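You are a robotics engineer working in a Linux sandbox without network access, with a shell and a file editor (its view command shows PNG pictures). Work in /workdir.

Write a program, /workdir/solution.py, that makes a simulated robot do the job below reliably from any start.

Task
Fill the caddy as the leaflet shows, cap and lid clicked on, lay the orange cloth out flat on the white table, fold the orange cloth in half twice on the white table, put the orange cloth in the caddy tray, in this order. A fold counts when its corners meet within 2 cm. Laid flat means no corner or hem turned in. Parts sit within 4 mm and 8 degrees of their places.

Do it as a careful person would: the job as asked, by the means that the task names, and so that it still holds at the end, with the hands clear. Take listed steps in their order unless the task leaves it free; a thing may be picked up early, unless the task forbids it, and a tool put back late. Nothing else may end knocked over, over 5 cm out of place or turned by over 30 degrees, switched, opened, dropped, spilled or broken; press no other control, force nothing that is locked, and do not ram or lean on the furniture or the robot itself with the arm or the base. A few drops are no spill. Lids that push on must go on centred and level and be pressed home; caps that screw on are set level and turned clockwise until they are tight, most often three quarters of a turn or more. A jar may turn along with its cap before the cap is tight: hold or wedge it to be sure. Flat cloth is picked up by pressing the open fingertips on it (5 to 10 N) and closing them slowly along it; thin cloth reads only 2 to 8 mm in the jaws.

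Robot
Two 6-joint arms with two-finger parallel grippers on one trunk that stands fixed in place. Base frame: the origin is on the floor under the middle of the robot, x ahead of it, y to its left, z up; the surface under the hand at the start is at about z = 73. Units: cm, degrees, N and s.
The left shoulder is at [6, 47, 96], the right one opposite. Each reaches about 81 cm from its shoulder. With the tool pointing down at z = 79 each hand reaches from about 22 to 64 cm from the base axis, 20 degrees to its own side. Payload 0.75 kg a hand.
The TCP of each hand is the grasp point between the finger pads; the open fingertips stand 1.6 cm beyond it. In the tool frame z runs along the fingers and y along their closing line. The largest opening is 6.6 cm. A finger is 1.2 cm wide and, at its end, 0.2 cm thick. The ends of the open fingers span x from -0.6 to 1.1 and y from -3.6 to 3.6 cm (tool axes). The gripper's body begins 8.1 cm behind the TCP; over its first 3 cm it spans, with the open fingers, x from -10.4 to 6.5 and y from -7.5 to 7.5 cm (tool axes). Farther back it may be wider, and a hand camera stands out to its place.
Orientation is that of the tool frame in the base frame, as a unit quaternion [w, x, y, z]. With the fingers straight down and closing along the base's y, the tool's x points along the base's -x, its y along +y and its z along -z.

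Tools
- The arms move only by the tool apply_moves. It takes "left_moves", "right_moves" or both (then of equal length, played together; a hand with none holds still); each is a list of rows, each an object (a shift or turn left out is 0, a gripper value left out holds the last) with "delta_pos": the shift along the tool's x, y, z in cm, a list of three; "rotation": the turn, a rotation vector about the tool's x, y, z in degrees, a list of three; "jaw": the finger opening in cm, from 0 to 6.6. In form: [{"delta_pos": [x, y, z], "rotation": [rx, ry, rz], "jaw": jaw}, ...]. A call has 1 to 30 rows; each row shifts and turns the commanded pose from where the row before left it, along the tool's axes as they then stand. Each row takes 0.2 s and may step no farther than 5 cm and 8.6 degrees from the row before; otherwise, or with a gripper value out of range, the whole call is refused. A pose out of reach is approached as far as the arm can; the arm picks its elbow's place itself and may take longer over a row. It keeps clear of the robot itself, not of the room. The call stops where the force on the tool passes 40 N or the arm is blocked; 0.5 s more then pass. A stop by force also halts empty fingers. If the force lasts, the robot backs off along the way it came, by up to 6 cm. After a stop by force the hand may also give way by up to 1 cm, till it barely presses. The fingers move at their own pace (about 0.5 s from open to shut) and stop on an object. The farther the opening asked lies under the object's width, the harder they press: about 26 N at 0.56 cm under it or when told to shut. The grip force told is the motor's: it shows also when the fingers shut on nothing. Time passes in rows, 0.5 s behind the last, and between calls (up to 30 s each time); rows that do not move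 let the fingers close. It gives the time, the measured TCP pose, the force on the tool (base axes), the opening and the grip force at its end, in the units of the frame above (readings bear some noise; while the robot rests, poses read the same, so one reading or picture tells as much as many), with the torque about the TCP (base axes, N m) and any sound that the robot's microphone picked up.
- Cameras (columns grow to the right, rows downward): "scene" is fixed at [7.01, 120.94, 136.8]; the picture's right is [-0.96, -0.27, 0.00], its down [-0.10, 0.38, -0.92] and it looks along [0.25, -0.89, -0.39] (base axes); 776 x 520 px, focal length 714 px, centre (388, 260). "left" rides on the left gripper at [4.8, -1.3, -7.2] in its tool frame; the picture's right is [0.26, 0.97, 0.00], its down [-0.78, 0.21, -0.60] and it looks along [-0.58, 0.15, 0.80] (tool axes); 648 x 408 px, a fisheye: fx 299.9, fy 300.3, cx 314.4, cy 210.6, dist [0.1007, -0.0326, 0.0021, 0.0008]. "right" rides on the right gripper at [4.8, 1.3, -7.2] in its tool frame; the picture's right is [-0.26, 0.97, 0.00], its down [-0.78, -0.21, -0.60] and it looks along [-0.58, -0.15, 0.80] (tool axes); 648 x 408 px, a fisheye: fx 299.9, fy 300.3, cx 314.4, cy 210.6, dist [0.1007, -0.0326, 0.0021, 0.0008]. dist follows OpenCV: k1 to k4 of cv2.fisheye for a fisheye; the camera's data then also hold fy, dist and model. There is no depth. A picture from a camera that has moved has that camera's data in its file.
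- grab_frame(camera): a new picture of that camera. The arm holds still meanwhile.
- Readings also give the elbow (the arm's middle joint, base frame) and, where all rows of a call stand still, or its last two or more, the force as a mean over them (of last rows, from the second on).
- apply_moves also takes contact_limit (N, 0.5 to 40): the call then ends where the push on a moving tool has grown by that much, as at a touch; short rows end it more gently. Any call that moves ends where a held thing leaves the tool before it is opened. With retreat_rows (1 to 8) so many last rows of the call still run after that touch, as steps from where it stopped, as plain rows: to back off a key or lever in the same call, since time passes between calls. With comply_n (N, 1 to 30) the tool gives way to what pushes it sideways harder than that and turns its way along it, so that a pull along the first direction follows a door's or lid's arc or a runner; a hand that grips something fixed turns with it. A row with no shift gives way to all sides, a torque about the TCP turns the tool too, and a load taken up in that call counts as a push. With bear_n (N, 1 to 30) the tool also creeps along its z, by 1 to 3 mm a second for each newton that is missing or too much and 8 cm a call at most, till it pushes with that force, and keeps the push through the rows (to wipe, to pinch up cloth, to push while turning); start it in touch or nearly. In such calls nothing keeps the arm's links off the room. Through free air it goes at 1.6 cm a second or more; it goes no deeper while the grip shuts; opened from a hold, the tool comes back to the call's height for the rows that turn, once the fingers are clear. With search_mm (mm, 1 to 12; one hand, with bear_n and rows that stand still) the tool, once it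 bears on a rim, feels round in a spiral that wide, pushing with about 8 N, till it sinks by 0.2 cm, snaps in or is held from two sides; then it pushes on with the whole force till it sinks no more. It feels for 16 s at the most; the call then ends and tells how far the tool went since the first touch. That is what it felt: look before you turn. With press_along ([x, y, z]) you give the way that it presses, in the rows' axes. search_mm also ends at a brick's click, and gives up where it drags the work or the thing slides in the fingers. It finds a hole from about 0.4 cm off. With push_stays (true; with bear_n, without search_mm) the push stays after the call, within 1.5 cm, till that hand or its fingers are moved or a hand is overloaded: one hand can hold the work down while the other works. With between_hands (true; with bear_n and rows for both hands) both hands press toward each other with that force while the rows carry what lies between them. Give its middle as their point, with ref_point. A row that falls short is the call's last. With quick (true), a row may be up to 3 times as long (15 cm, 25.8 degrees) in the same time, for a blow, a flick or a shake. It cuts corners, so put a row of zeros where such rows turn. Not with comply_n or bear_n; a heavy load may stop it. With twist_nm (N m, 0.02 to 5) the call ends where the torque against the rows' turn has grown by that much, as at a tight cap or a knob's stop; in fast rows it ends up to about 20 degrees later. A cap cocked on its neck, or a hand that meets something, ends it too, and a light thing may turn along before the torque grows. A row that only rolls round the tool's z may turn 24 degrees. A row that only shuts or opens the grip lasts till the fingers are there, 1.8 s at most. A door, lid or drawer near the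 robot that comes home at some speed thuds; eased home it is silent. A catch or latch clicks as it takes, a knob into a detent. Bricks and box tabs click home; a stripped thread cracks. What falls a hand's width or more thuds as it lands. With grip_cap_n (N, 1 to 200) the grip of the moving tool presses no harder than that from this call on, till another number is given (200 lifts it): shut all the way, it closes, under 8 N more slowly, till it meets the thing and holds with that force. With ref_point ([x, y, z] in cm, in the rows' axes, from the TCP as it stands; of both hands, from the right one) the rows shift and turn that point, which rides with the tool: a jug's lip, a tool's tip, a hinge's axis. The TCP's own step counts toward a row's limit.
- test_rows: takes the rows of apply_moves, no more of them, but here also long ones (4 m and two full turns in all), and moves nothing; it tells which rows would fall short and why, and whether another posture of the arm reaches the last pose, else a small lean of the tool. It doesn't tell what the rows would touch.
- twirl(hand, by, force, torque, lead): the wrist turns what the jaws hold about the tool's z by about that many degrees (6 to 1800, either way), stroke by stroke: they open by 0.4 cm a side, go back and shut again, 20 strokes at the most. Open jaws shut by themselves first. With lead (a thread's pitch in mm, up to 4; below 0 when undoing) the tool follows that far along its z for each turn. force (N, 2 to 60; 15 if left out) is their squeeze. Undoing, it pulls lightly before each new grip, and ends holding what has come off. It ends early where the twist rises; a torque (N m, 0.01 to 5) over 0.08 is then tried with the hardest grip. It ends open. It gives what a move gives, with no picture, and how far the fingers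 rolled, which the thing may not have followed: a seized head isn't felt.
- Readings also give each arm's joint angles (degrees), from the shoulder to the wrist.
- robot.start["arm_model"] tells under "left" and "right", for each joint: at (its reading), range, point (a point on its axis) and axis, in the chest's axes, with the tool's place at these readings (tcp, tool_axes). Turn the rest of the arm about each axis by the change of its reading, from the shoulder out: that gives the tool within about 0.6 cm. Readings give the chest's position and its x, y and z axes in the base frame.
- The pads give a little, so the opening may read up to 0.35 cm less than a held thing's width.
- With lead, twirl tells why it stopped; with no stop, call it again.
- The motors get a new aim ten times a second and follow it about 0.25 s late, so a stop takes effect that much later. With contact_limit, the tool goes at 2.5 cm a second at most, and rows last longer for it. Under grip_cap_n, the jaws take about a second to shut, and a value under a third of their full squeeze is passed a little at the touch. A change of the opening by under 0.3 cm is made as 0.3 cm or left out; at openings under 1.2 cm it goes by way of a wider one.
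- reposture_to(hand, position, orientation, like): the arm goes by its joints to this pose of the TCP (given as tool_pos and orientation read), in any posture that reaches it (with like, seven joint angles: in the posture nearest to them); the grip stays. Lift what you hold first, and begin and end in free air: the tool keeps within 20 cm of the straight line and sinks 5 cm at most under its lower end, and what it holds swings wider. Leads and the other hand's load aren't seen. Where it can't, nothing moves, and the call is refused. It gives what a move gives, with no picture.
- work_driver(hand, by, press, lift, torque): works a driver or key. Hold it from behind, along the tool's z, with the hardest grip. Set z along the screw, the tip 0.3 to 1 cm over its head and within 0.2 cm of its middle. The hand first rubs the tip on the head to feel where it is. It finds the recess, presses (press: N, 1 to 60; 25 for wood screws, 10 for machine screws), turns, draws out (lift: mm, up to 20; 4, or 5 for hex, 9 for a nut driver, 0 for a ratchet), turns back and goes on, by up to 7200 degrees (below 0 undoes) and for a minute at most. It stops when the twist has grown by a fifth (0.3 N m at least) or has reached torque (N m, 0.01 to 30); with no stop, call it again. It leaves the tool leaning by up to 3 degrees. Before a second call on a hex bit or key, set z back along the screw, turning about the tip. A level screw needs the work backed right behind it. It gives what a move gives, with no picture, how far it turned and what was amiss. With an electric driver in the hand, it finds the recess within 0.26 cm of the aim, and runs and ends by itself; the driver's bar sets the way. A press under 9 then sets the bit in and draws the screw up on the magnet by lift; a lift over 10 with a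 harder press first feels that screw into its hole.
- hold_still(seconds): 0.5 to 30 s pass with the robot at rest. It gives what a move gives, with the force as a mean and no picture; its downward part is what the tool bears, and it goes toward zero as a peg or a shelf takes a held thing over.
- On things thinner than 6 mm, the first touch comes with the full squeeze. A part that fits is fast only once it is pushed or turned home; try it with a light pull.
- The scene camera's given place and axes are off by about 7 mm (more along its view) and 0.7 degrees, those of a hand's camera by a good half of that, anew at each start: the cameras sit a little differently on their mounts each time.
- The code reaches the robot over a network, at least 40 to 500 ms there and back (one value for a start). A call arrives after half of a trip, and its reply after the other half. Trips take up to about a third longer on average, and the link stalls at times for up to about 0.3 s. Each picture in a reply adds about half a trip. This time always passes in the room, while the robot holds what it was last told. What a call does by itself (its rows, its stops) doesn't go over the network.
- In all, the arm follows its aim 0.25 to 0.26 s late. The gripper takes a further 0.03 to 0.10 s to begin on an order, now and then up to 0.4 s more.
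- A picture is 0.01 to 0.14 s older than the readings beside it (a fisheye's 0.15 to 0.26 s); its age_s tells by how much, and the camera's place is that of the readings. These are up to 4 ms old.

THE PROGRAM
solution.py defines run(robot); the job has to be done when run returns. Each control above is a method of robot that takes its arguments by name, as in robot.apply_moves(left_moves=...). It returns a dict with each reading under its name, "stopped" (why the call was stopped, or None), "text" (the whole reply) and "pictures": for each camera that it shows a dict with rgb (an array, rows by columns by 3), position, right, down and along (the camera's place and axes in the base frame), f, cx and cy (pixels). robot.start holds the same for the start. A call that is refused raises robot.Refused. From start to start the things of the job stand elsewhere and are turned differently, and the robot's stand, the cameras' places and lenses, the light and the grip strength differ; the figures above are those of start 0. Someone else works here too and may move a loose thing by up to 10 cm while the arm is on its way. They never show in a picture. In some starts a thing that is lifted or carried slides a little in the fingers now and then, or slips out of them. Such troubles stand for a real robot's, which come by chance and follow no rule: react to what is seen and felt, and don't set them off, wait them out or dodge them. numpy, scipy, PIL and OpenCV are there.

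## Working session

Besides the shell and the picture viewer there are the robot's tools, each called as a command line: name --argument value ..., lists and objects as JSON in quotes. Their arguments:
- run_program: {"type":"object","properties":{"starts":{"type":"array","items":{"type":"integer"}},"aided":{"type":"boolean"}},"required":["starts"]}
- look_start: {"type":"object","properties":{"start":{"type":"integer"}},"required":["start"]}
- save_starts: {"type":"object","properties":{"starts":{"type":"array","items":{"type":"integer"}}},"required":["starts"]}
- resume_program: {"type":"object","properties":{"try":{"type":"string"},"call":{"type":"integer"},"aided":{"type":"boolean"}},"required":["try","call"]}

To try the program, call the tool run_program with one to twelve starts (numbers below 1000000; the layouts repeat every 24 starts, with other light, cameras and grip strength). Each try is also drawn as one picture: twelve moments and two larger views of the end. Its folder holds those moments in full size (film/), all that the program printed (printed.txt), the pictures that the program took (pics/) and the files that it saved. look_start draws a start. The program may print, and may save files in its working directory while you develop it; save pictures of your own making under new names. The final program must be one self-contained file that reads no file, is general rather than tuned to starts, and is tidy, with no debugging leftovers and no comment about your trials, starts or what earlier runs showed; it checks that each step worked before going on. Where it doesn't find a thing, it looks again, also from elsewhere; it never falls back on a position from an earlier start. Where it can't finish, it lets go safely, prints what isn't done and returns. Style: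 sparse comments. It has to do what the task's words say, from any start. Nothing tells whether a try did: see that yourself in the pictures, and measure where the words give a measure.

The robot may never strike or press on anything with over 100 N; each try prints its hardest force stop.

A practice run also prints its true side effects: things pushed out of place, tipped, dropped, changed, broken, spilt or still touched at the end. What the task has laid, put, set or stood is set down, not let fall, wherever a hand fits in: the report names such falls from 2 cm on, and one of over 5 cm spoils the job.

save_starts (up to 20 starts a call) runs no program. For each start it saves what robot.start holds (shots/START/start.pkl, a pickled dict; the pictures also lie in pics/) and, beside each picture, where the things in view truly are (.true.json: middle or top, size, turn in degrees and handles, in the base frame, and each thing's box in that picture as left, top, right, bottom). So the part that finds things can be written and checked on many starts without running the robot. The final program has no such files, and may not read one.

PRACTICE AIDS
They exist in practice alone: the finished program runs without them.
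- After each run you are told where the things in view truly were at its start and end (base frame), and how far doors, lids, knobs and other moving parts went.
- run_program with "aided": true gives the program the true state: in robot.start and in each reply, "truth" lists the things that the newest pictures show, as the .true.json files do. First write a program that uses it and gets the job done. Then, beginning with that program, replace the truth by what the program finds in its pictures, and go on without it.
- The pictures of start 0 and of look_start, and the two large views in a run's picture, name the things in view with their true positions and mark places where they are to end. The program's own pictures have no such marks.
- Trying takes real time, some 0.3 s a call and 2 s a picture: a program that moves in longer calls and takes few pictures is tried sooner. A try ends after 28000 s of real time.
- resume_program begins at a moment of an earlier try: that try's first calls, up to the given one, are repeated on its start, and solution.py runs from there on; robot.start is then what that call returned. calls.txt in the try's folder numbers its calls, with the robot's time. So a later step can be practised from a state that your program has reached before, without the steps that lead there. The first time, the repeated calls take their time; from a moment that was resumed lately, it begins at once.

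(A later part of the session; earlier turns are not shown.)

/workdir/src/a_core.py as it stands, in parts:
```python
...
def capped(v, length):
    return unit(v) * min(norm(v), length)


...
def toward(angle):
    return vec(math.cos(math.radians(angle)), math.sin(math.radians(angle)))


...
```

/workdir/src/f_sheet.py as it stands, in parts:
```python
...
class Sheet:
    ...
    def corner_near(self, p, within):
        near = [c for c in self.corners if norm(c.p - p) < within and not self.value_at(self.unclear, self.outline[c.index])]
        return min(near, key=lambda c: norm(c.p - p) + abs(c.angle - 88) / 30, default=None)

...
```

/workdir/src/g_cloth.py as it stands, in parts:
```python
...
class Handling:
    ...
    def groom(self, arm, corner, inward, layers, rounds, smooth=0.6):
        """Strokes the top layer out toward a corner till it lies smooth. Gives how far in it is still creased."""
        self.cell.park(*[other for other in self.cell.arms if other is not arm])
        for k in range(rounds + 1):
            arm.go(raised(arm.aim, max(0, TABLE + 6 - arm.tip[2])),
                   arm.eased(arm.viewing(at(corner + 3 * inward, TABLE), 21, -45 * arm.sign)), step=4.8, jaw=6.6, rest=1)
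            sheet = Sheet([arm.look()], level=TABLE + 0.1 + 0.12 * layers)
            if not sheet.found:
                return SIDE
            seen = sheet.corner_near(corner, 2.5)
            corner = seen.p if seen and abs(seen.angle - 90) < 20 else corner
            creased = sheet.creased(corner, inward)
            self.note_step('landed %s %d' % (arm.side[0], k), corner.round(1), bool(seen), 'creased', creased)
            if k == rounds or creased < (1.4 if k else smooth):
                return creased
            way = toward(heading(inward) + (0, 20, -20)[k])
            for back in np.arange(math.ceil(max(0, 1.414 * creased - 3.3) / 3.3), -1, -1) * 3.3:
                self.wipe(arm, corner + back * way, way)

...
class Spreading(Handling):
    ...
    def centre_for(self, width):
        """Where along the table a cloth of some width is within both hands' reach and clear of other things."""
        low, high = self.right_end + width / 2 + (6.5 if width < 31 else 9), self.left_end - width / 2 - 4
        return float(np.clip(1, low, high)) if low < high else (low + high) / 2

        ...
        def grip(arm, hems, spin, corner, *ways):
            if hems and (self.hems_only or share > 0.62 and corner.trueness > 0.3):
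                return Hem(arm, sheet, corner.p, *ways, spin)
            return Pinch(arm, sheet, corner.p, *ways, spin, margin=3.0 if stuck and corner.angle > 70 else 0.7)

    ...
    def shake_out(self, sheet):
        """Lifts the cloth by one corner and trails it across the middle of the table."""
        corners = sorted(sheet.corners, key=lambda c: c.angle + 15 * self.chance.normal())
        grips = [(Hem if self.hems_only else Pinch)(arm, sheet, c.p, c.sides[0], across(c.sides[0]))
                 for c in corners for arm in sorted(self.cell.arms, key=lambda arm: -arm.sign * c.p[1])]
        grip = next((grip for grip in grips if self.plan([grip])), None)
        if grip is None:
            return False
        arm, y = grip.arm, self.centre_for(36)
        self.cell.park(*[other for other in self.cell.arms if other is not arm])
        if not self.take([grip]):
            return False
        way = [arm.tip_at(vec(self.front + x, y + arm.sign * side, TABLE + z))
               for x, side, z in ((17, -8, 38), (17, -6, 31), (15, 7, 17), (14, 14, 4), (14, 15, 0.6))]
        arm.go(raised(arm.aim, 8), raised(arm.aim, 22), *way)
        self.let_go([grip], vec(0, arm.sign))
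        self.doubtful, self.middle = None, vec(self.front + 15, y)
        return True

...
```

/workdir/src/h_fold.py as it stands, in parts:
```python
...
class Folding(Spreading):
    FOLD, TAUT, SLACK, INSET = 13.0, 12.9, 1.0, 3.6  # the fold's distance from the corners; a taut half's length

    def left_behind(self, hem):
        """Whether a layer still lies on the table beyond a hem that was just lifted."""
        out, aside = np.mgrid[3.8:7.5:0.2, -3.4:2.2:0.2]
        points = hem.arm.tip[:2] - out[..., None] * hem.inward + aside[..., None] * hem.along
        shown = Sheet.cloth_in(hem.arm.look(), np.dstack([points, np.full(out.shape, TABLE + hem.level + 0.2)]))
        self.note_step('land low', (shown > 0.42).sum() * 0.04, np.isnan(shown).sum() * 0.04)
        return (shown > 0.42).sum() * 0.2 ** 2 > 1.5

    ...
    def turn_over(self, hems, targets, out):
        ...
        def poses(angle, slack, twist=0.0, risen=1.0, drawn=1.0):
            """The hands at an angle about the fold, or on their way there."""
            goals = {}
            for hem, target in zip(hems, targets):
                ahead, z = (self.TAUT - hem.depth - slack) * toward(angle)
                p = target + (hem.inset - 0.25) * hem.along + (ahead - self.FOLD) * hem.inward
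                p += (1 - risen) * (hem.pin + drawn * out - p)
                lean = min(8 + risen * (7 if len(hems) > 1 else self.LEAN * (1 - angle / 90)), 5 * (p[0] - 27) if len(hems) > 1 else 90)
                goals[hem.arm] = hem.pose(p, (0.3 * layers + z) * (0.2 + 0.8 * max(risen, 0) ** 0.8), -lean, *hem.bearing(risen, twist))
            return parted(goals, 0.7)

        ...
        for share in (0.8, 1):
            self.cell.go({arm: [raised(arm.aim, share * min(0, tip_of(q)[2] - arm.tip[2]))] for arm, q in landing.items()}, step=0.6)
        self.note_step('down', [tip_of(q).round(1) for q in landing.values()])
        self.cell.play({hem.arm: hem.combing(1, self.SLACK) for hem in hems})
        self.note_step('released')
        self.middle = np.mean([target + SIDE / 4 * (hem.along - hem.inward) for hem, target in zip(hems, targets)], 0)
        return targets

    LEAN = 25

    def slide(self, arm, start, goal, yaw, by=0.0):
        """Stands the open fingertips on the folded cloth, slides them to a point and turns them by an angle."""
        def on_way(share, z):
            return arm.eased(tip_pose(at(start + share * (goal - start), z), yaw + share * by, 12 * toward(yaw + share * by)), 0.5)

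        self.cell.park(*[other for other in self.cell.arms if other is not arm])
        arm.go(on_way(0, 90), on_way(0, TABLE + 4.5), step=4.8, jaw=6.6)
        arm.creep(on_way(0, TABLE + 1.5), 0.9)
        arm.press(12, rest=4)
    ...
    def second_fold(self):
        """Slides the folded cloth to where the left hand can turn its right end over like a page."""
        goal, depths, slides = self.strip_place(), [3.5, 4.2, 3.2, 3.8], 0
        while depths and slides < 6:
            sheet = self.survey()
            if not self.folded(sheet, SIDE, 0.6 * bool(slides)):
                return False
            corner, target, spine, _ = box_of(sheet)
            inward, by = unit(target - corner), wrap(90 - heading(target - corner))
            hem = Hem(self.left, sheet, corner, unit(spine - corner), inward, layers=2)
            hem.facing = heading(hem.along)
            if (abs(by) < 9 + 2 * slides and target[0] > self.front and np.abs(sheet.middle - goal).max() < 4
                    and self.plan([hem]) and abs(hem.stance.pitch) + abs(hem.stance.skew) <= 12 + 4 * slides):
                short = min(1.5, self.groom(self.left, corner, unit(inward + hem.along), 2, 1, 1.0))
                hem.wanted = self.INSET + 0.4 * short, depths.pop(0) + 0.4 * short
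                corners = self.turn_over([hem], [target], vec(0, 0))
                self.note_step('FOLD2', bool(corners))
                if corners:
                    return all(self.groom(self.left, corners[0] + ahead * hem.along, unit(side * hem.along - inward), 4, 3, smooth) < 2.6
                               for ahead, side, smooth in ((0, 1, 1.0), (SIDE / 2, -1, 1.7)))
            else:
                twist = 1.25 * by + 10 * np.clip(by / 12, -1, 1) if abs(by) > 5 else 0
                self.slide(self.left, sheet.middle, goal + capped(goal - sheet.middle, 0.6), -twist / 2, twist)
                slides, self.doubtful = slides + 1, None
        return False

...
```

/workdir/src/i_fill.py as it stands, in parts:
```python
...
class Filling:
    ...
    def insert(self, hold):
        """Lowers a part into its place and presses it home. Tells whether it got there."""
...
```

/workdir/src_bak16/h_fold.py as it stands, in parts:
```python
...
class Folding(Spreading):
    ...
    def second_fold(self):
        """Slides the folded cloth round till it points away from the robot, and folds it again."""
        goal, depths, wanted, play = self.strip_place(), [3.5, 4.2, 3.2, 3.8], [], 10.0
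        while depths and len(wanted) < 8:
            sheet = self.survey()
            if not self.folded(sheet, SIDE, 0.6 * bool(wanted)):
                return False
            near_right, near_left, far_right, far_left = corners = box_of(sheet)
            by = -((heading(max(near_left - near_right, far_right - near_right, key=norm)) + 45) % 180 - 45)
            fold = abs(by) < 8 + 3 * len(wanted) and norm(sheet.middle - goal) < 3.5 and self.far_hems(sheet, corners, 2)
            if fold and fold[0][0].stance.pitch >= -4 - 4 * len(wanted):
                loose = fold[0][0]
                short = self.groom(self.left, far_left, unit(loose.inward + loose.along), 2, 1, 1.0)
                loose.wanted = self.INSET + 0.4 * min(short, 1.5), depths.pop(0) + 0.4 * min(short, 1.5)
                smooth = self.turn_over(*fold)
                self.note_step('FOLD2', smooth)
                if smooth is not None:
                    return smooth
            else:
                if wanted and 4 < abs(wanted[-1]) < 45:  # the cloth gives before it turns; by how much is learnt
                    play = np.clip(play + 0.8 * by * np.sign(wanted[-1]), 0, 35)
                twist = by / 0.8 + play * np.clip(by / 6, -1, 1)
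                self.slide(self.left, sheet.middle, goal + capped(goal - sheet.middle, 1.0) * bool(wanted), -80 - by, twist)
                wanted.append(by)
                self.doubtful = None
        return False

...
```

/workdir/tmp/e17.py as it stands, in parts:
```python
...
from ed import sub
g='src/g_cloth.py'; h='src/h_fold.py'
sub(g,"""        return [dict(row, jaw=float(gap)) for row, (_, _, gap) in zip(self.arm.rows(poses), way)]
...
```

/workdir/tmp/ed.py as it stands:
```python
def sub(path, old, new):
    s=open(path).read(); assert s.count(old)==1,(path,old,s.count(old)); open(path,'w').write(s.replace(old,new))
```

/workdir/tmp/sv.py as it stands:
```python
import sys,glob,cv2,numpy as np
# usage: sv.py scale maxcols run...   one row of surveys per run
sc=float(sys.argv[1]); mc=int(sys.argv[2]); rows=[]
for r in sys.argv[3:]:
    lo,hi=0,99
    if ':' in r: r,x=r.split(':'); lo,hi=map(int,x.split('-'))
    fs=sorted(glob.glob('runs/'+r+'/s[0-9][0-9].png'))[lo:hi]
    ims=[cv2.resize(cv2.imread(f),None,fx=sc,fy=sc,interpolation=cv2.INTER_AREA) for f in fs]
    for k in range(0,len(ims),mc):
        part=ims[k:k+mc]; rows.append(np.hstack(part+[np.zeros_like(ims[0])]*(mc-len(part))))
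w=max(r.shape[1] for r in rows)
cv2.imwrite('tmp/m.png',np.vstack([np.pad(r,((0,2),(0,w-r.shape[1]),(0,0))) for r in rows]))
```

View /workdir/tmp/m.png

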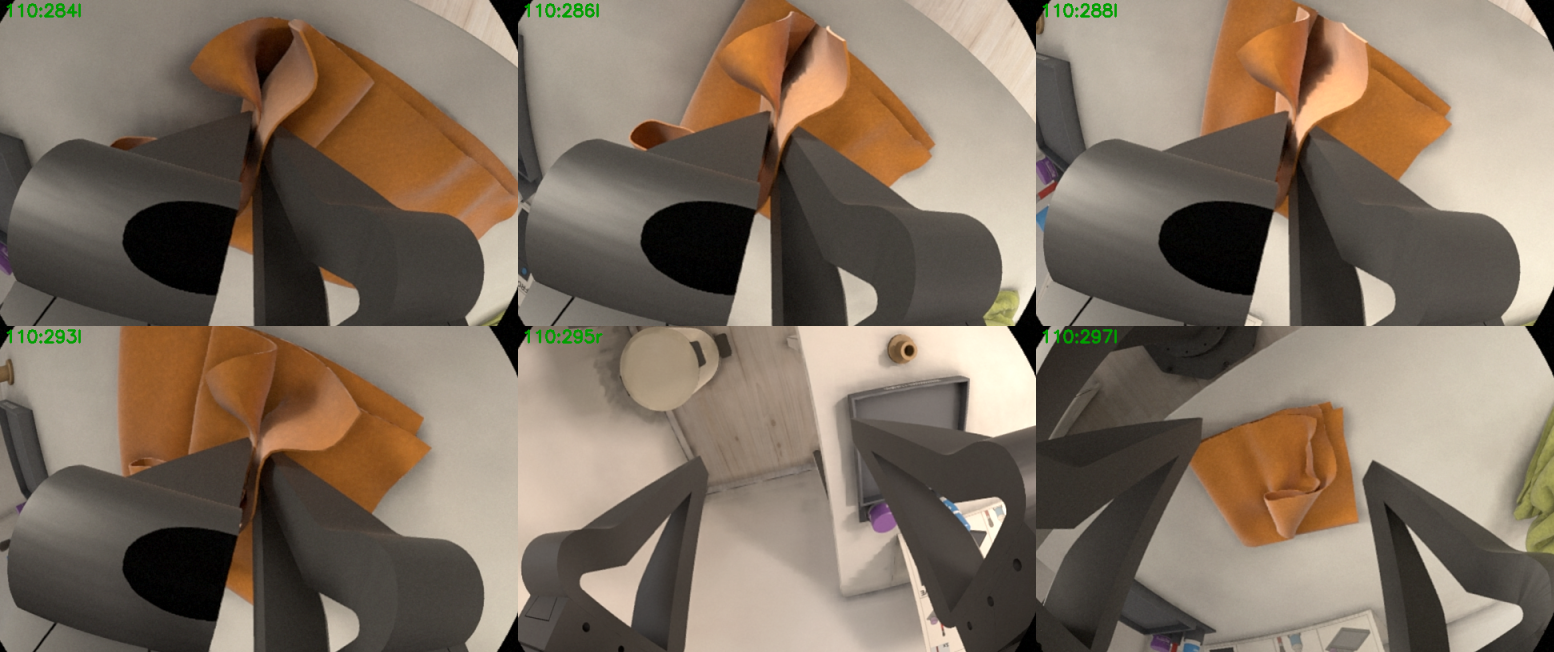

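```bash
cd /workdir && python tmp/sm.py 054 2>&1 | cut -c1-260 | head -40; cat tmp/sm.py | head -30; ls exp; cat exp/f1.py 2>/dev/null | head -30
```

```text
054_start113 !opped in row 4 (right hand): i !force !force !topped in row 4 (right hand):  !force !force  |#1[161] 0.33 Pl:0.2 Pr:0.4 T19  |#2[181] 0.79 s1.3 Hl:0.16 Hr:0.2 T23  |#3[202] 0.98 s0.8  |#4[215] 0.98 s0.7 rp Hl:0.2 Hr:0.18 T22  |#5[240] 0.95 s1.1  
054_start114 !force !force !force  |#1[130] 0.24 Pl:0.28 Pr:0.0 Pr1:0.0 Pr2:0.0  |#2[159] 0.36 rp rp !reach Hl:0.31 Hr:0.15 T26  |#3[195] 0.53 Pl:0.22 Pr:0.25 T18  |#4[212] 0.76 rp Hl:0.15 Hr:0.15 !left T21  |#5[237] 0.29 Pl:0.31 Pr:0.22 T17  |#6[255] 0.32 Pl:
054_start115 !opped in row 4 (right hand): i !force !force  |#1[124] 0.31 !left !left Pl:0.23 Pr:0.2 T28  |#2[151] 0.58 Pl:0.23 Pr:0.23 T20  |#3[168] 0.82 s0.6 Hl:0.16 Hr:0.2 T23  |#4[189] 0.97 s0.6  |#5[202] 0.97 s0.6 Hl:0.16 Hr:0.23  |#6[256] 0.51  |#7[269] 
054_start116 !force !force  |#1[122] 0.23 Pl:0.25 Pr:0.17 T23  |#2[144] 0.60 Pl:0.22 Pr:0.22 T18  |#3[160] 0.76 Hl:0.25 Hr:0.17 T24  |#4[179] 0.96 s0.6  |#5[191] 0.96 s0.6 Hl:0.17 Hr:0.2  |#6[236] 0.50  |#7[246] 0.50  |#8[256] 0.50 Hl:0.25 Hr:0.2  |#9[305] 0.2
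054_start117 !opped in row 4 (right hand): i !force !force !force  |#1[137] 0.22 SHAKE Pr:0.36  |#2[150] 0.33 Pl:0.4 Pr:0.31 T29  |#3[169] 0.47 Pl:0.16 Pr:0.06 Pr1:0.28 T18  |#4[194] 0.40 Pl:0.19 Pr:0.19 T35  |#5[215] 0.37 Pl:0.23 Pr:0.2 T19  |#6[233] 0.58 Pl:
054_start118 !left raise Trouble('the caddy could not be made out') <run_path>.Trouble: the caddy could not be made out  |#1[50] 0.29 Pl:0.22 Pr:0.28 T26  |#2[72] 0.41 !left Pl:0.0 Pr:0.22 Pl1:0.0 Pl2:0.22 T16  |#3[106] 0.63 Hl:0.14 Hr:0.25 T19  |#4[130] 0.77 
054_start119 !force !force  |#1[120] 0.22 Pl:0.41 Pr:0.48 T20  |#2[144] 0.33 Pl:0.22 Pr:0.18 T18  |#3[164] 0.32 !left Pl:0.41 Pr:0.22 T27  |#4[186] 0.22 Pl:0.55 Pr:0.18 T28  |#5[206] 0.25 Pl:0.22 Pr:0.18 T14  |#6[223] 0.63 Hl:0.18 Hr:0.18 T23  |#7[243] 0.93 s0
054_start120 !force !force !force  |#1[126] 0.30 Pl:0.86 Pr:0.16 T31  |#2[151] 0.45 Pl:0.32 Pr:0.32 T16  |#3[167] 0.76 s3.0 Hl:0.16 Hr:0.22 T24  |#4[188] 0.95 s1.4  |#5[207] 0.95 s1.3 rp Hl:0.24 Hr:0.2 T24  |#6[233] 0.96 s1.0  |#7[245] 0.96 s1.4 rp Hl:0.16 Hr:
054_start121 !force !force !force !force !force  |#1[134] 0.30 SHAKE Pr:0.0 Pr1:0.62  |#2[155] 0.22 Pl:0.18 Pr:0.42 T19  |#3[174] 0.48 !left Pl:0.2 Pr:0.22 T17  |#4[193] 0.76 Hl:0.16 Hr:0.18 T24  |#5[212] 0.93 s0.7  |#6[224] 0.93 s0.8 rp Hl:0.16 Hr:0.22 T23  |
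054_start122 !opped in row 4 (right hand): i !force !force !opped in row 4 (right hand): i !force  |#1[128] 0.24 Pl:0.21 Pr:0.18 T30  |#2[152] 0.66 Hl:0.21 Hr:0.21 T24  |#3[171] 0.94 s1.1  |#4[195] 0.94 s0.9 Hl:0.21 Hr:0.18 T22  |#5[214] 0.96 s1.3  |#6[226] 0.
054_start123 !force !force  |#1[128] 0.22 Pl:0.22 Pr:0.22 T14  |#2[147] 0.73 Hl:0.2 Hr:0.18 T24  |#3[167] 0.94 s0.5  |#4[179] 0.94 s0.7 !reach Hl:0.15 Hr:0.17  |#5[212] 0.51  |#6[221] 0.48 Hl:0.22 Hr:0.29 !reach  |#7[268] 0.26  |#8[270] 0.26 Pl:0.18 Pr:0.0 Pr1
054_start124 !force !force !force  |#1[135] 0.26 Pl:0.17 Pr:0.17 T30  |#2[160] 0.54 !left Pl:0.17 Pr:0.17 T22  |#3[179] 0.74 Hl:0.17 Hr:0.23 !left T30  |#4[203] 0.28 SHAKE Pl:0.2  |#5[216] 0.22 SHAKE Pl:0.32  |#6[229] 0.25 SHAKE Pl:0.0 Pl1:0.81  |#7[250] 0.25 
import sys,re,glob
run=sys.argv[1]
for d in sorted(glob.glob('runs/%s_start*'%run), key=lambda d:int(d.split('start')[-1])):
    if len(sys.argv)>2 and d.split('start')[-1] not in sys.argv[2:]: continue
    out=[]
    for l in open(d+'/notes.txt'):
        w=l.split()
        if not w: continue
        if w[0]=='VARIANT': out.append(l.strip()[8:])
        elif 'SURVEY' in l:
            m=re.search(r'SURVEY (\d+) area ([\d.]+)( open ([\d.]+))?',l); out.append('\n  #%s[%s] %s'%(m.group(1),w[0],m.group(4) or m.group(2)))
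            m=re.search(r'stray ([\d.]+)',l)
            if m: out.append('s'+m.group(1))
        elif len(w)>1 and w[1] in('Hem','Pinch'): out.append('%s%s%s:%s'%(w[1][0],w[2],w[3] if w[3]!='0' else '',w[-1]))
        elif 'taut' in l: out.append('T%.0f'%float(w[2]))
        elif w[0] in('FLAT','FOLD1','FOLD2','END','SHAKE'): out.append(l.strip())
        elif 'no plan' in l: out.append('NOPLAN')
        elif 'repin' in l: out.append('rp')
        elif 'STOP' in l: out.append('!'+('reach' if 'reach' in l else 'left' if 'left the tool' in l else 'force' if 'force' in l else l[10:40]))
        elif 'Error' in l or 'Trouble' in l: out.append(l.strip())
    print(d.split('/')[1], re.sub(r'\n  #',' |#',' '.join(out)))
c1.py
c2.py
c3.py
c4.py
c5.py
clothlog.py
common.py
e1.py
e2.py
e3.py
f1.py
f2.py
f3.py
f4.py
f5.py
f6.py
f7.py
f8.py
g1.py
h1.py
h2.py
j1.py
k1.py
k2.py
k3.py
m1.py
n1.py
p1.py
p2.py
scoop.py

def raw_pinch(c, arm, q, opening, force, pace=0.5):
    arm.go(raised(q, 5), raised(q, 0.6), jaw=opening)
    jaws = np.linspace(opening, 0, int(opening / pace) + 1)[1:]
    c.play({arm: [{}] * 4}, bear_n=force, press_along=(-UP @ arm.R).tolist())
    z = arm.tip[2]
    rows = [{}] * 2 + [{'jaw': float(j), 'delta_pos': [0, 0, 0.002]} for j in jaws] + [{}] * 2
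    c.play({arm: rows}, bear_n=force, press_along=(-UP @ arm.R).tolist())
    return z


def run(robot):
    robot = Logged(robot)
    c, st = restore(robot, {3: '/workdir/runs/010_start3/state068.pkl', 7: '/workdir/runs/010_start7/state083.pkl'}[START])
    aided_room(c)
    w = Watched(c); vars(w).update(st['work'])
    sheet = w.survey()
    corners = sheet.quad()[0]
    order = corners[np.argsort(corners[:, 0])]
    near, far = (pair[np.argsort(-pair[:, 1])] for pair in (order[:2], order[2:]))
    way = unit(far.mean(0) - near.mean(0))
    plans = [w.plan_pinch(arm, sheet, p, heading(near[0] - near[1]), 3.6, turns=(0, -15, 15)) for arm, p in zip(c.arms, near)]
    w.hover(plans)
    pinches = [w.pinch(plan, p) for plan, p in zip(plans, near)]
    tell(c, 'pinched')
    T = 30 if START == 7 else 0
    back = max(-5, w.front + 1 - pinches[0].spot[0])
    for s, z, lean, pic in ((2, 6, 0, 0), (4, 16, 0.3, 0), (3, 27, 1, 1), (back, 27, 1, 0), (back + 1, 24, 1, 0), (-1, 21.5, 1, 1), (3, 19, 1, 0), (8, 15.5, 1, 1), (10, 12, 0.5, 1),
                            (8, 9, 0, 0), (4, 5.5, 0, 1), (1, 2.5, 0, 2), (0, 0.4, 0, 0)):
        c.go({p.arm: [p.arm.tip_at(at(p.spot + s * way, TABLE + z), p.q[3], -lean * T * way)] for p in pinches}, step=2.5)
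```

```bash
cd /workdir && cat src/i_fill.py
```

```text
# ---------------------------------------------------------------- filling the caddy

class Hold:
    """A part in a hand: its base and its axis in the tool frame."""

    def __init__(self, arm, part):
        q = arm.now
        self.arm, self.part, self.pitch = arm, part, norm(q[4:])
        part.foot = part.hidden = 0.0
        self.base, self.axis = (part.base - q[:3]) @ axes(q) * [1, 0, 1], unit(UP @ axes(q) * [1, 0, 1])

    def world(self):
        q = self.arm.now
        return q[:3] + axes(q) @ self.base, axes(q) @ self.axis

    def pose(self, base, yaw, up=UP):
        """The hand's pose that stands the part on a point."""
        R = attitude(yaw, self.pitch * toward(yaw))
        R = Rotation.align_vectors([up], [R @ self.axis])[0].as_matrix() @ R
        return self.arm.as_pose(base - R @ self.base, R)

    def measure(self, view, hidden=0.0):
        """Follows the part if it has shifted in the fingers. hidden: how deep it is in its socket."""
        q, bands = self.arm.now, self.part.shown(hidden)
        best = self.part.fit(view, *self.world(), [0.15, 0.1, 0.15, 0.7, 1, 0.1], axes(q), bands)
        trial, least = best, max(best[2] + 0.1, 0.55)
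        for _ in range(3 if best[2] < 0.88 else 0):
            trial = self.part.fit(view, *trial[:2], [0.3, 0.1, 0.5, 1, 5, 0.1], axes(q), bands)
            if trial[2] > least:
                best, least = trial, trial[2]
        old = self.base, self.axis
        if best[2] > 0.55:
            self.base, self.axis = (best[0] - q[:3]) @ axes(q), best[1] @ axes(q)
        note('     in hand %.2f' % best[2], self.base - old[0], np.degrees(self.axis - old[1]).round(1))
        return best[2] > 0.55

    def kept(self):
        return abs(self.arm.gap - 2 * self.part.radius + 0.1) < 0.5


class Filling:
    def __init__(self, cell):
        self.cell, self.left, self.right = cell, cell.left, cell.right

    def on_table(self, base):
        return 20 < base[0] < self.cell.caddy.origin[0] + 19 and abs(base[1]) < 62

    def seek(self, part, views):
        found = part.find(views, self.on_table)
        part.base = part.base if found is None else found
        return found is not None

    def search(self, part):
        """Looks for a part from above, first where it was last seen."""
        spots = [vec(36, y) for y in (-30, -8, 14, -46)]
        if part.base is not None:
            spots.insert(0, part.base[:2])
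        views, part.base = [], None
        for spot in spots:
            arm = self.left if spot[1] > -2 else self.right
            views.append(self.cell.look_from(arm, arm.viewing(at(spot, TABLE), 36, arm.azimuth(spot))))
            if self.seek(part, views):
                note(self.cell.robot.n, '  found', part.name, part.base)
                return
        raise Trouble('the %s was not found' % part.name)

    def best_yaw(self, arm, pose_for, gap, balls, around=165, least=0.8):
        """The yaw at which the hand has most room to come straight down to a pose, or None."""
        best = (0.2, None)
        azimuth = arm.azimuth(pose_for(0))
        for off in np.linspace(-around, around, 23):
            q = pose_for(azimuth + off)
            spare = min(arm.spare(q), arm.spare(raised(q, 4)))
            if spare > least:
                room = min(clearance(raised(q, z), gap, balls) for z in (0, 2.5, 5, 8))
                best = max(best, (min(room, 2) + 0.1 * min(spare, 3) - 0.002 * abs(off), azimuth + off), key=lambda b: b[0])
        return best[1]

    def placing_yaw(self, arm, part, goal, pose_for, least):
        balls = self.cell.obstacles(part)
        balls = balls[np.linalg.norm(balls[:, :2] - goal[:2], axis=1) > 3.1]
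        return self.best_yaw(arm, pose_for, 2 * part.radius + 1.4, balls, 66, least)

    def plan_grasp(self, arm, part, goal):
        """A grasp from which the part can also be stood on the goal, or None."""
        balls = self.cell.obstacles(part)
        for pitch in range(8, 39, 3):
            def grasp(yaw, base=part.base):
                return tip_pose(base + part.grip * UP, yaw, pitch * toward(yaw))

            if self.placing_yaw(arm, part, goal, lambda yaw: grasp(yaw, goal), 2.0) is not None:
                yaw = self.best_yaw(arm, grasp, part.opening, balls)
                if yaw is not None:
                    return grasp(yaw)
        return None

    def travel(self, arm, q, part=None, **options):
        """Goes to a pose above everything on the way. A held part is carried no higher than need be."""
        high = TABLE + 14.5
        if part:
            balls, path = self.cell.obstacles(part), np.linspace(arm.tip, tip_of(q), 20)
            near = np.linalg.norm(balls[:, None, :2] - path[:, :2], axis=2).min(1) - balls[:, 3] < 6
            high = min(high, (balls[near, 2] + balls[near, 3]).max(initial=TABLE + 4) + 2.5) + part.grip
        return arm.fly(raised(arm.aim, max(0, high - arm.tip[2])), raised(q, max(0, high - tip_of(q)[2])), q, **options)

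    def let_go(self, arm, part):
        arm.go(raised(arm.aim, 0.2), jaw=2 * part.radius + 1.4, rest=2)
        arm.creep(raised(arm.now, part.height - part.grip + 2.5), 1.5, False)

    def pick(self, arm, part, q):
        """Grips a part. Gives the hold, or None if the grasp has to be planned anew."""
        expected, over = part.base, part.height - part.grip + 2.5
        self.cell.park(*[other for other in self.cell.arms if other is not arm])
        self.travel(arm, q + np.r_[-2 * toward(q[3]), over + 1.5, 0, 0, 0], jaw=part.opening)
        if not self.seek(part, [arm.look()]):
            note(self.cell.robot.n, '  NOT SEEN', part.name)
            return self.search(part)
        note(self.cell.robot.n, '  pick', arm.side, part.name, q.round(), 'seen', part.base - expected)
        if norm(part.base - expected) > 2.5:
            return None
        q[:3] += part.base - expected
        arm.go(raised(q, over))
        wait = max(0.3, 1.5 - part.grip)
        for _ in range(2):
            arm.settle(raised(q, wait), 0.3, 2)
            view = arm.look()
            base, _, share = max((part.fit(view, part.base + 0.3 * at(toward(q[3]), 0) * k, UP, [0.5, 0.5, 0.25, 0.1, 0.1, 0.1])
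                                  for k in (0, -1, 1)), key=lambda fit: fit[2])
            note('     close %.2f' % share, base - part.base, 'miss', base + part.grip * UP - arm.tip)
            if share < 0.4:
                arm.go(raised(q, over))
                return None
            q[:3] += base - part.base
            part.base = base
            if norm((tip_of(q) - arm.tip)[:2]) < 0.6 and share > 0.7:
                break
        arm.settle(q, 0.2, 2 if part.grip > 1.5 else 1)
        arm.jaw(0, rest=2)
        if part.foot:
            self.cell.fixtures.append((*part.base[:2], TABLE + 0.8, 2.4))
        hold = Hold(arm, part)
        note('     gap', arm.gap, hold.base, hold.axis)
        if not hold.kept():
            self.let_go(arm, part)
            return None
        arm.creep(raised(arm.now, 3.5), 1.0, False)
        return hold

    def sight_caddy(self, hold, slack):
        view = hold.arm.look()
        hold.measure(view)
        hold.part.hide(view, *hold.world())
        placed, clear = [part for part in self.cell.parts if part.placed], view.clear
        for part in placed:
            part.hide(view, part.base, UP, max(0, Caddy.SOCKETS[part.socket][4] - part.seat))
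        seen = self.cell.caddy.seen_in(view, slack, 0.7)
        if hold.part.name == 'cap' and not (seen and seen.share > 0.7):
            view.clear, caddy = clear, self.cell.caddy
            base, _, share = placed[-1].fit(view, placed[-1].base, UP, [slack / 2, slack / 2, 0.1, 0.1, 0.1, 0.1])
            note('    by spray', share, base - placed[-1].base)
            if share > 0.6:
                seen = Caddy(caddy.origin, caddy.yaw)
                seen.origin, seen.R, seen.share, seen.count = caddy.origin + base - placed[-1].base, caddy.R, share, 0
        if seen:
            self.cell.set_caddy(seen)
            note(self.cell.robot.n, '    caddy %.2f' % seen.share, seen.count, seen.origin, turn_of(seen.R), 'off', self.off(hold),
                 np.degrees(hold.world()[1] @ seen.R)[:2].round(1))
        return seen is not None and seen.share > 0.55

    def off(self, hold):
        """How far a held part is from its seat, in the caddy's axes."""
        return (hold.world()[0] - self.cell.caddy.place_of(hold.part, hold.part.seat)) @ self.cell.caddy.R

    def bring(self, hold):
        """Carries a part to above its place. Gives the yaw of the hand, or None if the part is lost."""
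        arm, part, cell = hold.arm, hold.part, self.cell
        for _ in range(3):
            seat = cell.caddy.place_of(part, part.seat)
            yaw = self.placing_yaw(arm, part, seat, lambda yaw: hold.pose(seat, yaw), 0.5)
            if yaw is None:
                raise Trouble('the place of the %s is out of reach' % part.name)
            note('  bring', part.name, 'yaw', yaw, 'pitch', hold.pitch)
            self.travel(arm, hold.pose(cell.caddy.place_of(part, part.entry + 3.5), yaw), part)
            if not hold.kept():
                return None
            if self.sight_caddy(hold, 1.5):
                return yaw
            note('  CADDY NOT SEEN')
            cell.find_caddy(arm, hold)
        raise Trouble('the caddy could not be made out')

    def insert(self, hold):
        """Lowers a part into its place and presses it home. Tells whether it got there."""
        arm, part, cell = hold.arm, hold.part, self.cell
        depth, clicks = part.entry - part.seat, part.name != part.socket
        short = max(depth - 1.3, 0.1)

        def above(height):
            return hold.pose(cell.caddy.place_of(part, part.seat + height), yaw, cell.caddy.R[:, 2])

        def inside():
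            return self.off(hold)[2] < short + 0.45 + 0.17 * min(attempt, 2) and norm(self.off(hold)[:2]) < 0.9 and hold.kept()

        def state(label):
            note(cell.robot.n, '    ', label, self.off(hold), np.degrees(hold.world()[1])[:2].round(1), arm.gap, arm.force.round(),
                 [l[-20:] for l in cell.heard.split('\n') if l.startswith('heard') or 'first touch' in l])

        yaw = None
        for attempt in range(6):
            yaw = self.bring(hold) if yaw is None else yaw
            if yaw is None:
                return False
            arm.settle(above(depth + 1.0), 0.3, 2)
            if not hold.kept():
                return False
            if not self.sight_caddy(hold, 0.4):
                yaw = None
                continue
            if norm(self.off(hold)[:2]) > 0.5:
                arm.settle(above(depth + 1.0), 0.2, 2)
                self.sight_caddy(hold, 0.4)
            arm.settle(above(depth + 0.4), 0.1)
            state('poised')
            cell.clicked = False
            arm.creep(above(short), 0.3, False)
            state('lowered')
            if not inside() and not cell.clicked:
                if not arm.press(9, rest=4, search_mm=3 + attempt // 2):
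                    arm.unload()
                state('searched')
            if inside() and not clicks and self.off(hold)[2] > 0.6:
                arm.creep(raised(arm.now, 0.1 - self.off(hold)[2]), 0.5, False)
                state('seated')
            elif inside() and clicks and not cell.clicked:
                arm.creep(raised(arm.now, -0.9 - self.off(hold)[2]), 0.3, False)
                state('pushed')
                arm.unload()
            if inside() and not cell.clicked:
                hold.measure(arm.look(), 0 if clicks else depth - self.off(hold)[2])
                state('checked')
            if cell.clicked or self.off(hold)[2] < 1.2 and inside():
                self.let_go(arm, part)
                return (not clicks or cell.clicked or self.press_home(part, above(0))) and self.seated(part)
            arm.creep(raised(arm.now, depth + 1.3 - self.off(hold)[2]), 0.8, False)
        raise Trouble('the %s would not go into its place' % part.name)

    def seated(self, part):
        """Whether the hand's camera shows a part upright in its place."""
        seat = self.cell.caddy.place_of(part, part.seat)
        hidden = part.entry - part.seat if part.name == part.socket else 0
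        base, axis, share = part.fit(self.right.look(), seat, UP, [0.4, 0.4, 0.3, 1.5, 1.5, 0.1], bands=part.shown(hidden))
        note(self.cell.robot.n, '    SEATED %.2f' % share, base - seat, np.degrees(axis[:2]))
        return share > 0.5 and norm(base - seat) < 1.2

    def press_home(self, part, q):
        """Presses on top of a lid or cap with both fingertips. Tells whether it clicked."""
        arm = self.right
        top = tip_pose(self.cell.caddy.place_of(part, part.seat + part.height), q[3], q[4:])
        arm.go(raised(top, 2.5), jaw=1.2 * part.radius, rest=1)
        arm.settle(raised(top, 1.1), 0.2)
        arm.creep(raised(top, -0.5), 0.4, False)
        if not self.cell.clicked:
            arm.press(28, rest=5)
        note(self.cell.robot.n, '    pressed home', self.cell.clicked, arm.tip - tip_of(top))
        arm.unload()
        arm.creep(raised(arm.now, 3), 1.5, False)
        return self.cell.clicked

    def relay(self, part):
        """The left hand brings a part within the right hand's reach."""
        balls, arm = self.cell.obstacles(part), self.left
        spots = [vec(x, y, TABLE) for x in range(30, 42, 2) for y in range(-10, 2, 2)]
        spot = max(spots, key=lambda p: min(7, (np.linalg.norm(balls[:, :2] - p[:2], axis=1) - balls[:, 3]).min())
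                   - 0.05 * norm(p - vec(32, -5, TABLE)))
        q = self.plan_grasp(arm, part, spot)
        note('  relay', part.name, spot, q)
        if q is None:
            raise Trouble('the %s is out of reach' % part.name)
        hold = self.pick(arm, part, q)
        if not hold:
            return
        yaw = self.best_yaw(arm, lambda yaw: hold.pose(spot, yaw), part.opening, balls)
        self.travel(arm, hold.pose(spot + 3 * UP, yaw), part)
        if hold.kept():
            hold.measure(arm.look())
            arm.settle(hold.pose(spot + 0.7 * UP, yaw), 1, 1)
            arm.creep(hold.pose(spot - 0.4 * UP, yaw), 0.4, False)
            note('  relayed', hold.world())
            self.let_go(arm, part)
        part.base = at(hold.world()[0], TABLE)

    def put(self, part):
        for _ in range(7):
            q = self.plan_grasp(self.right, part, self.cell.caddy.place_of(part, part.seat))
            if q is None:
                self.relay(part)
                continue
            hold = self.pick(self.right, part, q)
            if hold and self.insert(hold):
                part.base, part.placed = self.cell.caddy.place_of(part, part.seat), True
                return
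            if hold:
                note(self.cell.robot.n, '  LOST', part.name, self.right.tip)
                part.base = at(self.right.tip, TABLE)
                self.search(part)
        raise Trouble('the %s could not be taken' % part.name)

    def fill(self):
        for part in self.cell.parts:
            self.seek(part, self.cell.views)
        for part in self.cell.parts:
            if part.base is None:
                self.search(part)
        for part in self.cell.parts:
            self.put(part)
```

```bash
cd /workdir && grep -E "ROOM|SURVEY|SHAKE|Pinch|Hem" runs/054_start124/notes.txt | cut -c1-170 | sed -n 1,60p | tail -34; python tmp/sv.py 0.7 7 054_start124:4-10
```

```text
223   Pinch l 0 corner [38.8 34.9] off [-0.1 -0.1  0.6] yaw -18 skew 0 pitch 0 op 4.0 GAP 0.32
229 SURVEY 6 area 0.25 open 0.25 [39.2 34.9 73.3 43.7 19.  76.  36.9 14.8 73.5 34.4 14.9 74.2] [ 2.6  8.4 10.3 16.7 20.2 20.6]  t 1217
  SHAKE
236   Pinch l 0 corner [38.9 35. ] off [-0.1 -0.3  0.6] yaw -10 skew 0 pitch 0 op 4.0 GAP 0.0
244   Pinch l 1 corner [38.9 35. ] off [-0.1 -0.   0.8] yaw -25 skew -15 pitch 0 op 4.5 GAP 0.81
250 SURVEY 7 area 0.25 open 0.25 [39.8 35.6 73.2 43.7 19.3 75.3 37.4 15.3 73.5 34.8 16.4 73.5] [ 2.8  7.7  9.5 16.9 19.8 20.4]  t 1375
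  SHAKE
257   Pinch l 0 corner [39.6 11.5] off [0.2 0.1 0.7] yaw -52 skew 0 pitch 0 op 4.0 GAP 0.2
263 SURVEY 8 area 0.23 open 0.23 [42.2 21.5 73.1 36.3 35.9 73.1 41.8 17.5 73.1 38.3 24.  75.5] [ 4.   5.2  7.8 12.3 15.6 19.2]  t 1476
  SHAKE
271   Pinch l 0 corner [33.2 31.6] off [ 0.2 -0.7  0.9] yaw 11 skew 0 pitch 0 op 4.0 GAP 0.29
276 SURVEY 9 area 0.24 open 0.24 [46.1 26.1 73.1 43.1 35.4 73.1 43.1 17.  73.1 40.  24.8 73.8] [ 6.3  8.4  9.6  9.8 11.1 18.4]  t 1668
  SHAKE
283   Pinch l 0 corner [33.9 19.4] off [-0.  -0.3  0.6] yaw -91 skew 0 pitch 0 op 4.0 GAP 0.29
289 SURVEY 10 area 0.23 open 0.22 [36.  14.2 74.5 45.9 21.8 73.  40.5 17.1 76.7 35.8 32.5 73.8] [ 5.8  8.1 12.6 14.7 16.4 18.3]  t 1798
  SHAKE
296   Pinch l 0 corner [34.4 33.8] off [-0.2 -0.2  0.7] yaw -29 skew 0 pitch 0 op 4.0 GAP 0.26
302 SURVEY 11 area 0.24 open 0.23 [35.3 15.5 74.  46.7 16.7 73.1 41.6 16.3 76.2 37.2 33.1 73. ] [ 6.   6.7 11.5 17.7 17.7 19. ]  t 1933
  SHAKE
310   Pinch l 0 corner [44.4 28.4] off [-0.3 -0.2  0.7] yaw 53 skew -15 pitch 0 op 4.0 GAP 0.2
317 SURVEY 12 area 0.28 open 0.27 [34.8 22.6 73.9 36.9 20.5 73.1 36.6 27.8 74.  43.8 31.1 74.8] [ 3.1  5.5  7.4  8.  12.4 12.8]  t 2123
  SHAKE
324   Pinch l 0 corner [47.8 24.5] off [ 0.1 -0.8  0.7] yaw 23 skew 0 pitch 0 op 4.0 GAP 0.32
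333 SURVEY 13 area 0.32 open 0.30 [37.6 20.9 74.6 34.6 35.4 73.9 39.8 15.1 73.1 45.6 14.1 73.6] [ 5.9  6.4 10.5 14.8 21.  24. ]  t 2320
  SHAKE
340   Pinch l 0 corner [34.4 36. ] off [-0.4 -0.6  0.6] yaw 20 skew 0 pitch 0 op 4.0 GAP 0.23
349 SURVEY 14 area 0.27 open 0.26 [43.  21.8 73.2 39.7 30.4 73.4 46.3 12.3 74.3 39.  11.2 74.1] [ 7.4  9.2 10.1 11.4 19.2 19.3]  t 2459
358   Pinch l 0 corner [36.3 28.3] off [-0.  -0.6  0.6] yaw -14 skew 0 pitch 0 op 4.0 GAP 0.38
358   Pinch r 0 corner [37.9 11.4] off [0.4 1.1 0.9] yaw 70 skew 30 pitch 32 op 4.0 GAP 0.38
368 SURVEY 15 area 0.38 open 0.37 [41.4  2.1 73.9 54.4 18.  73.9 34.4  1.7 73.1 52.  -5.  73.5] [ 7.1 12.8 18.8 20.5 23.1 25.8]  t 2658
377   Pinch l 0 corner [55.4 17.9] off [-0.  -0.6  0.7] yaw -70 skew 0 pitch 0 op 4.0 GAP 0.29
377   Pinch r 0 corner [34.1  1.3] off [0.4 1.  0.9] yaw -36 skew 0 pitch -4 op 4.0 GAP 0.0
384   Pinch r 1 corner [34.3  3. ] off [0.1 0.4 0.6] yaw -51 skew -15 pitch -24 op 4.5 GAP 0.35
393 SURVEY 16 area 0.47 open 0.45 [46.7 -0.9 73.3 49.8 19.5 73.9 49.7 -5.6 73.2 32.4 -0.6 74.2] [ 5.6 14.3 18.  20.6 25.1 26.6]  t 2872
```

View /workdir/tmp/m.png

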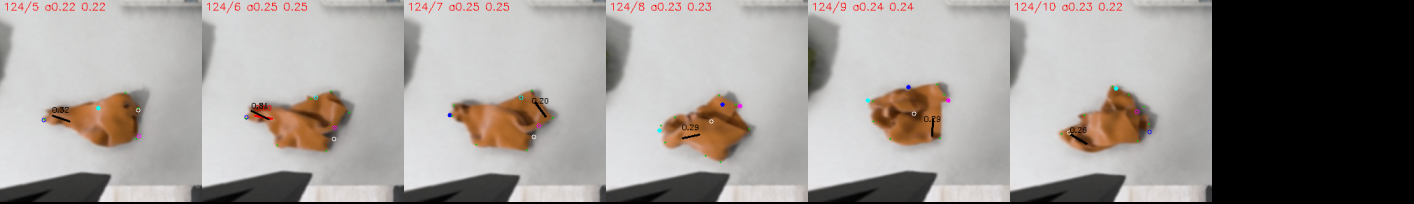

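```bash
cd /workdir && cat > tmp/e18.py <<'EOF'
import sys; sys.path.insert(0,'tmp')
from ed import sub
g='src/g_cloth.py'; h='src/h_fold.py'
sub(g,"arm, y = grip.arm, self.centre_for(36)","arm, y = grip.arm, self.centre_for(26)")
sub(g,"((17, -8, 38), (17, -6, 31), (15, 7, 17), (14, 14, 4), (14, 15, 0.6))","((16, -13, 38), (16, -12, 31), (14, 0, 17), (13, 8, 4), (13, 9, 0.6))")
sub(g,"""            seen = sheet.corner_near(corner, 2.5)
""","""            seen = sheet.corner_near(corner, 2.5) or sheet.corner_near(corner, 4.5)
""")
sub(g,"if k == rounds or creased < (1.4 if k else smooth):","if k == rounds or creased < max(smooth, (0, 1.4, 2, 2)[k] + 0.5 * (k > 0 and layers > 2)):")
sub(h,"""    FOLD, TAUT, SLACK, INSET = 13.0, 12.9, 1.0, 3.6  # the fold's distance from the corners; a taut half's length
""","""    FOLD, TAUT = 13.0, 12.9  # the fold's distance from the corners, and the length of a taut half
    SLACK, INSET, LEAN = 1.0, 3.6, 25
""")
sub(h,"""    LEAN = 25

""","")
sub(h,"""ahead, z = (self.TAUT - hem.depth - slack) * toward(angle)
                p = target + (hem.inset - 0.25) * hem.along + (ahead - self.FOLD) * hem.inward""",
"""ahead, z = (self.TAUT + 0.4 * (layers > 1) - hem.depth - slack) * toward(angle)
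                p = target + (hem.inset + (0.2 if layers > 1 else -0.25)) * hem.along + (ahead - self.FOLD) * hem.inward""")
sub(h,"if (abs(by) < 9 + 2 * slides and","if (abs(by) < 12 + 2 * slides and")
sub(h,"twist = 1.25 * by + 10 * np.clip(by / 12, -1, 1) if abs(by) > 5 else 0","twist = 1.28 * by + 20 * np.sign(by) if abs(by) > 7 else 0")
sub(h,"goal + capped(goal - sheet.middle, 0.6)","goal + capped(goal - sheet.middle, 1.0)")
EOF
python tmp/e18.py; cat exp/k3.py exp/m1.py | head -60
```

```text
def resumed(robot, path):
    c, st = restore(robot, path)
    w = Watched(c); vars(w).update(st['work']); w.im = None
    return c, w


def run(robot):
    robot = Logged(robot)
    try:
        c, w = resumed(robot, '/workdir/runs/040_start0/state156.pkl'); w.PICS = ('down', 'released', 'wipe0', 'wiped'); w.folding = 1
        sheet = w.survey()
        w.second_fold(sheet)
        sheet = w.survey(); note('FOLD2', spread_of(robot))
        w.folded(sheet, SIDE / 2)
        w.stow(sheet)
        c.right.go(c.right.viewing(c.caddy.origin, 30, 0), jaw=6.6, rest=1); c.right.look()
        note('END', c.caddy.local(cloth(robot)[0]).ravel(), spread_of(robot))
    except Exception:
        import traceback; note(traceback.format_exc())


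import json
def variant():
    L = json.load(open('/workdir/tmp/variants.json')); v = L.pop(0); json.dump(L, open('/workdir/tmp/variants.json', 'w')); return v


def trial(w, hem, V, held):
    c, arm = w.cell, hem.arm
    hem.MARGIN = V.get('margin', 1.0); hem.FORCE = V.get('F', 14); hem.wanted = (V.get('inset', 2.8), V.get('depth', 2.3))
    base = hem.roll
    hem.roll = lambda gap, attempt: min(V.get('most', 16), math.degrees(V['h'] / max(gap, 0.1))) if 'h' in V else base(gap, 0)
    hem.pull = lambda opening: opening * V.get('pull', 0.72) + V.get('drag', 0)
    hem.stance = None
    assert w.plan([hem], held)
    w.hover([hem]); hem.follow(Sheet(*w.views, [arm.look()], level=TABLE + 0.3), 3.0); assert w.plan([hem], held)
    q = hem.stance.q
    c.go({arm: [raised(q, 3.2)]}, jaw=hem.stance.opening); c.creep({arm: raised(q, 0.9)}, 0.7, False)
    arm.press(hem.FORCE, rest=4); hem.pinned()
    T = lambda: cloth(c.robot)[0].ravel()
    note(c.robot.n, 'pinned depth', hem.depth, 'inset', hem.inset, 'margin', hem.margin_note, 'tip', arm.tip, arm.now[3:], T())
    if V.get('drag'):
        d = V['drag']; c.press({arm: arm.rows([hem.rolled(arm.aim, 0, d * s) for s in (.25, .5, .75, 1, 1)])}, hem.FORCE); arm.look()
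        note(c.robot.n, 'dragged', arm.tip, T())
    hem.pull = lambda opening: opening * V.get('pull', 0.72)
    shares = np.r_[np.linspace(1, 0, int(arm.gap / V.get('step', 0.45)) + 2)[1:], 0, 0]
    q, gap = arm.aim, arm.gap; n = len(shares) - 2
    actual = (arm.now[4:] - hem.stance.pitch * toward(hem.stance.q[3])) @ hem.line()
    poses = [hem.rolled(q, hem.roll(gap * s, 0) + hem.DEFLECTION * (1 - s) - actual, hem.pull(gap) * (1 - s)) for s in shares]
    for part in ((slice(0, n // 2), slice(n // 2, None)) if V.get('chunks') else [slice(0, None)]):
        st = c.press({arm: [dict(r, jaw=float(gap * s)) for r, s in zip(arm.rows(poses[part]), shares[part])]}, hem.FORCE); arm.look()
        note(c.robot.n, 'gap', arm.gap, st and st[:20], arm.tip, arm.now[3:], T())
    if st: arm.jaw(0, rest=1)
    for k in range(V.get('chew', 0)):
        if arm.gap < 0.4: break
        q = arm.aim
        if k % 2 == 0: st = c.press({arm: arm.rows([tip_pose(tip_of(q), q[3] + t, q[4:]) for t in (8, 16, 8, 0, -8, -16, -8, 0, 0)], 0)}, 6)
        else: st = c.press({arm: [{'jaw': 1.4}, {'jaw': 0.0}, {'jaw': 0.0}]}, 6)
        note(c.robot.n, 'chew', k, arm.gap, st and st[:20], arm.tip, T())
```

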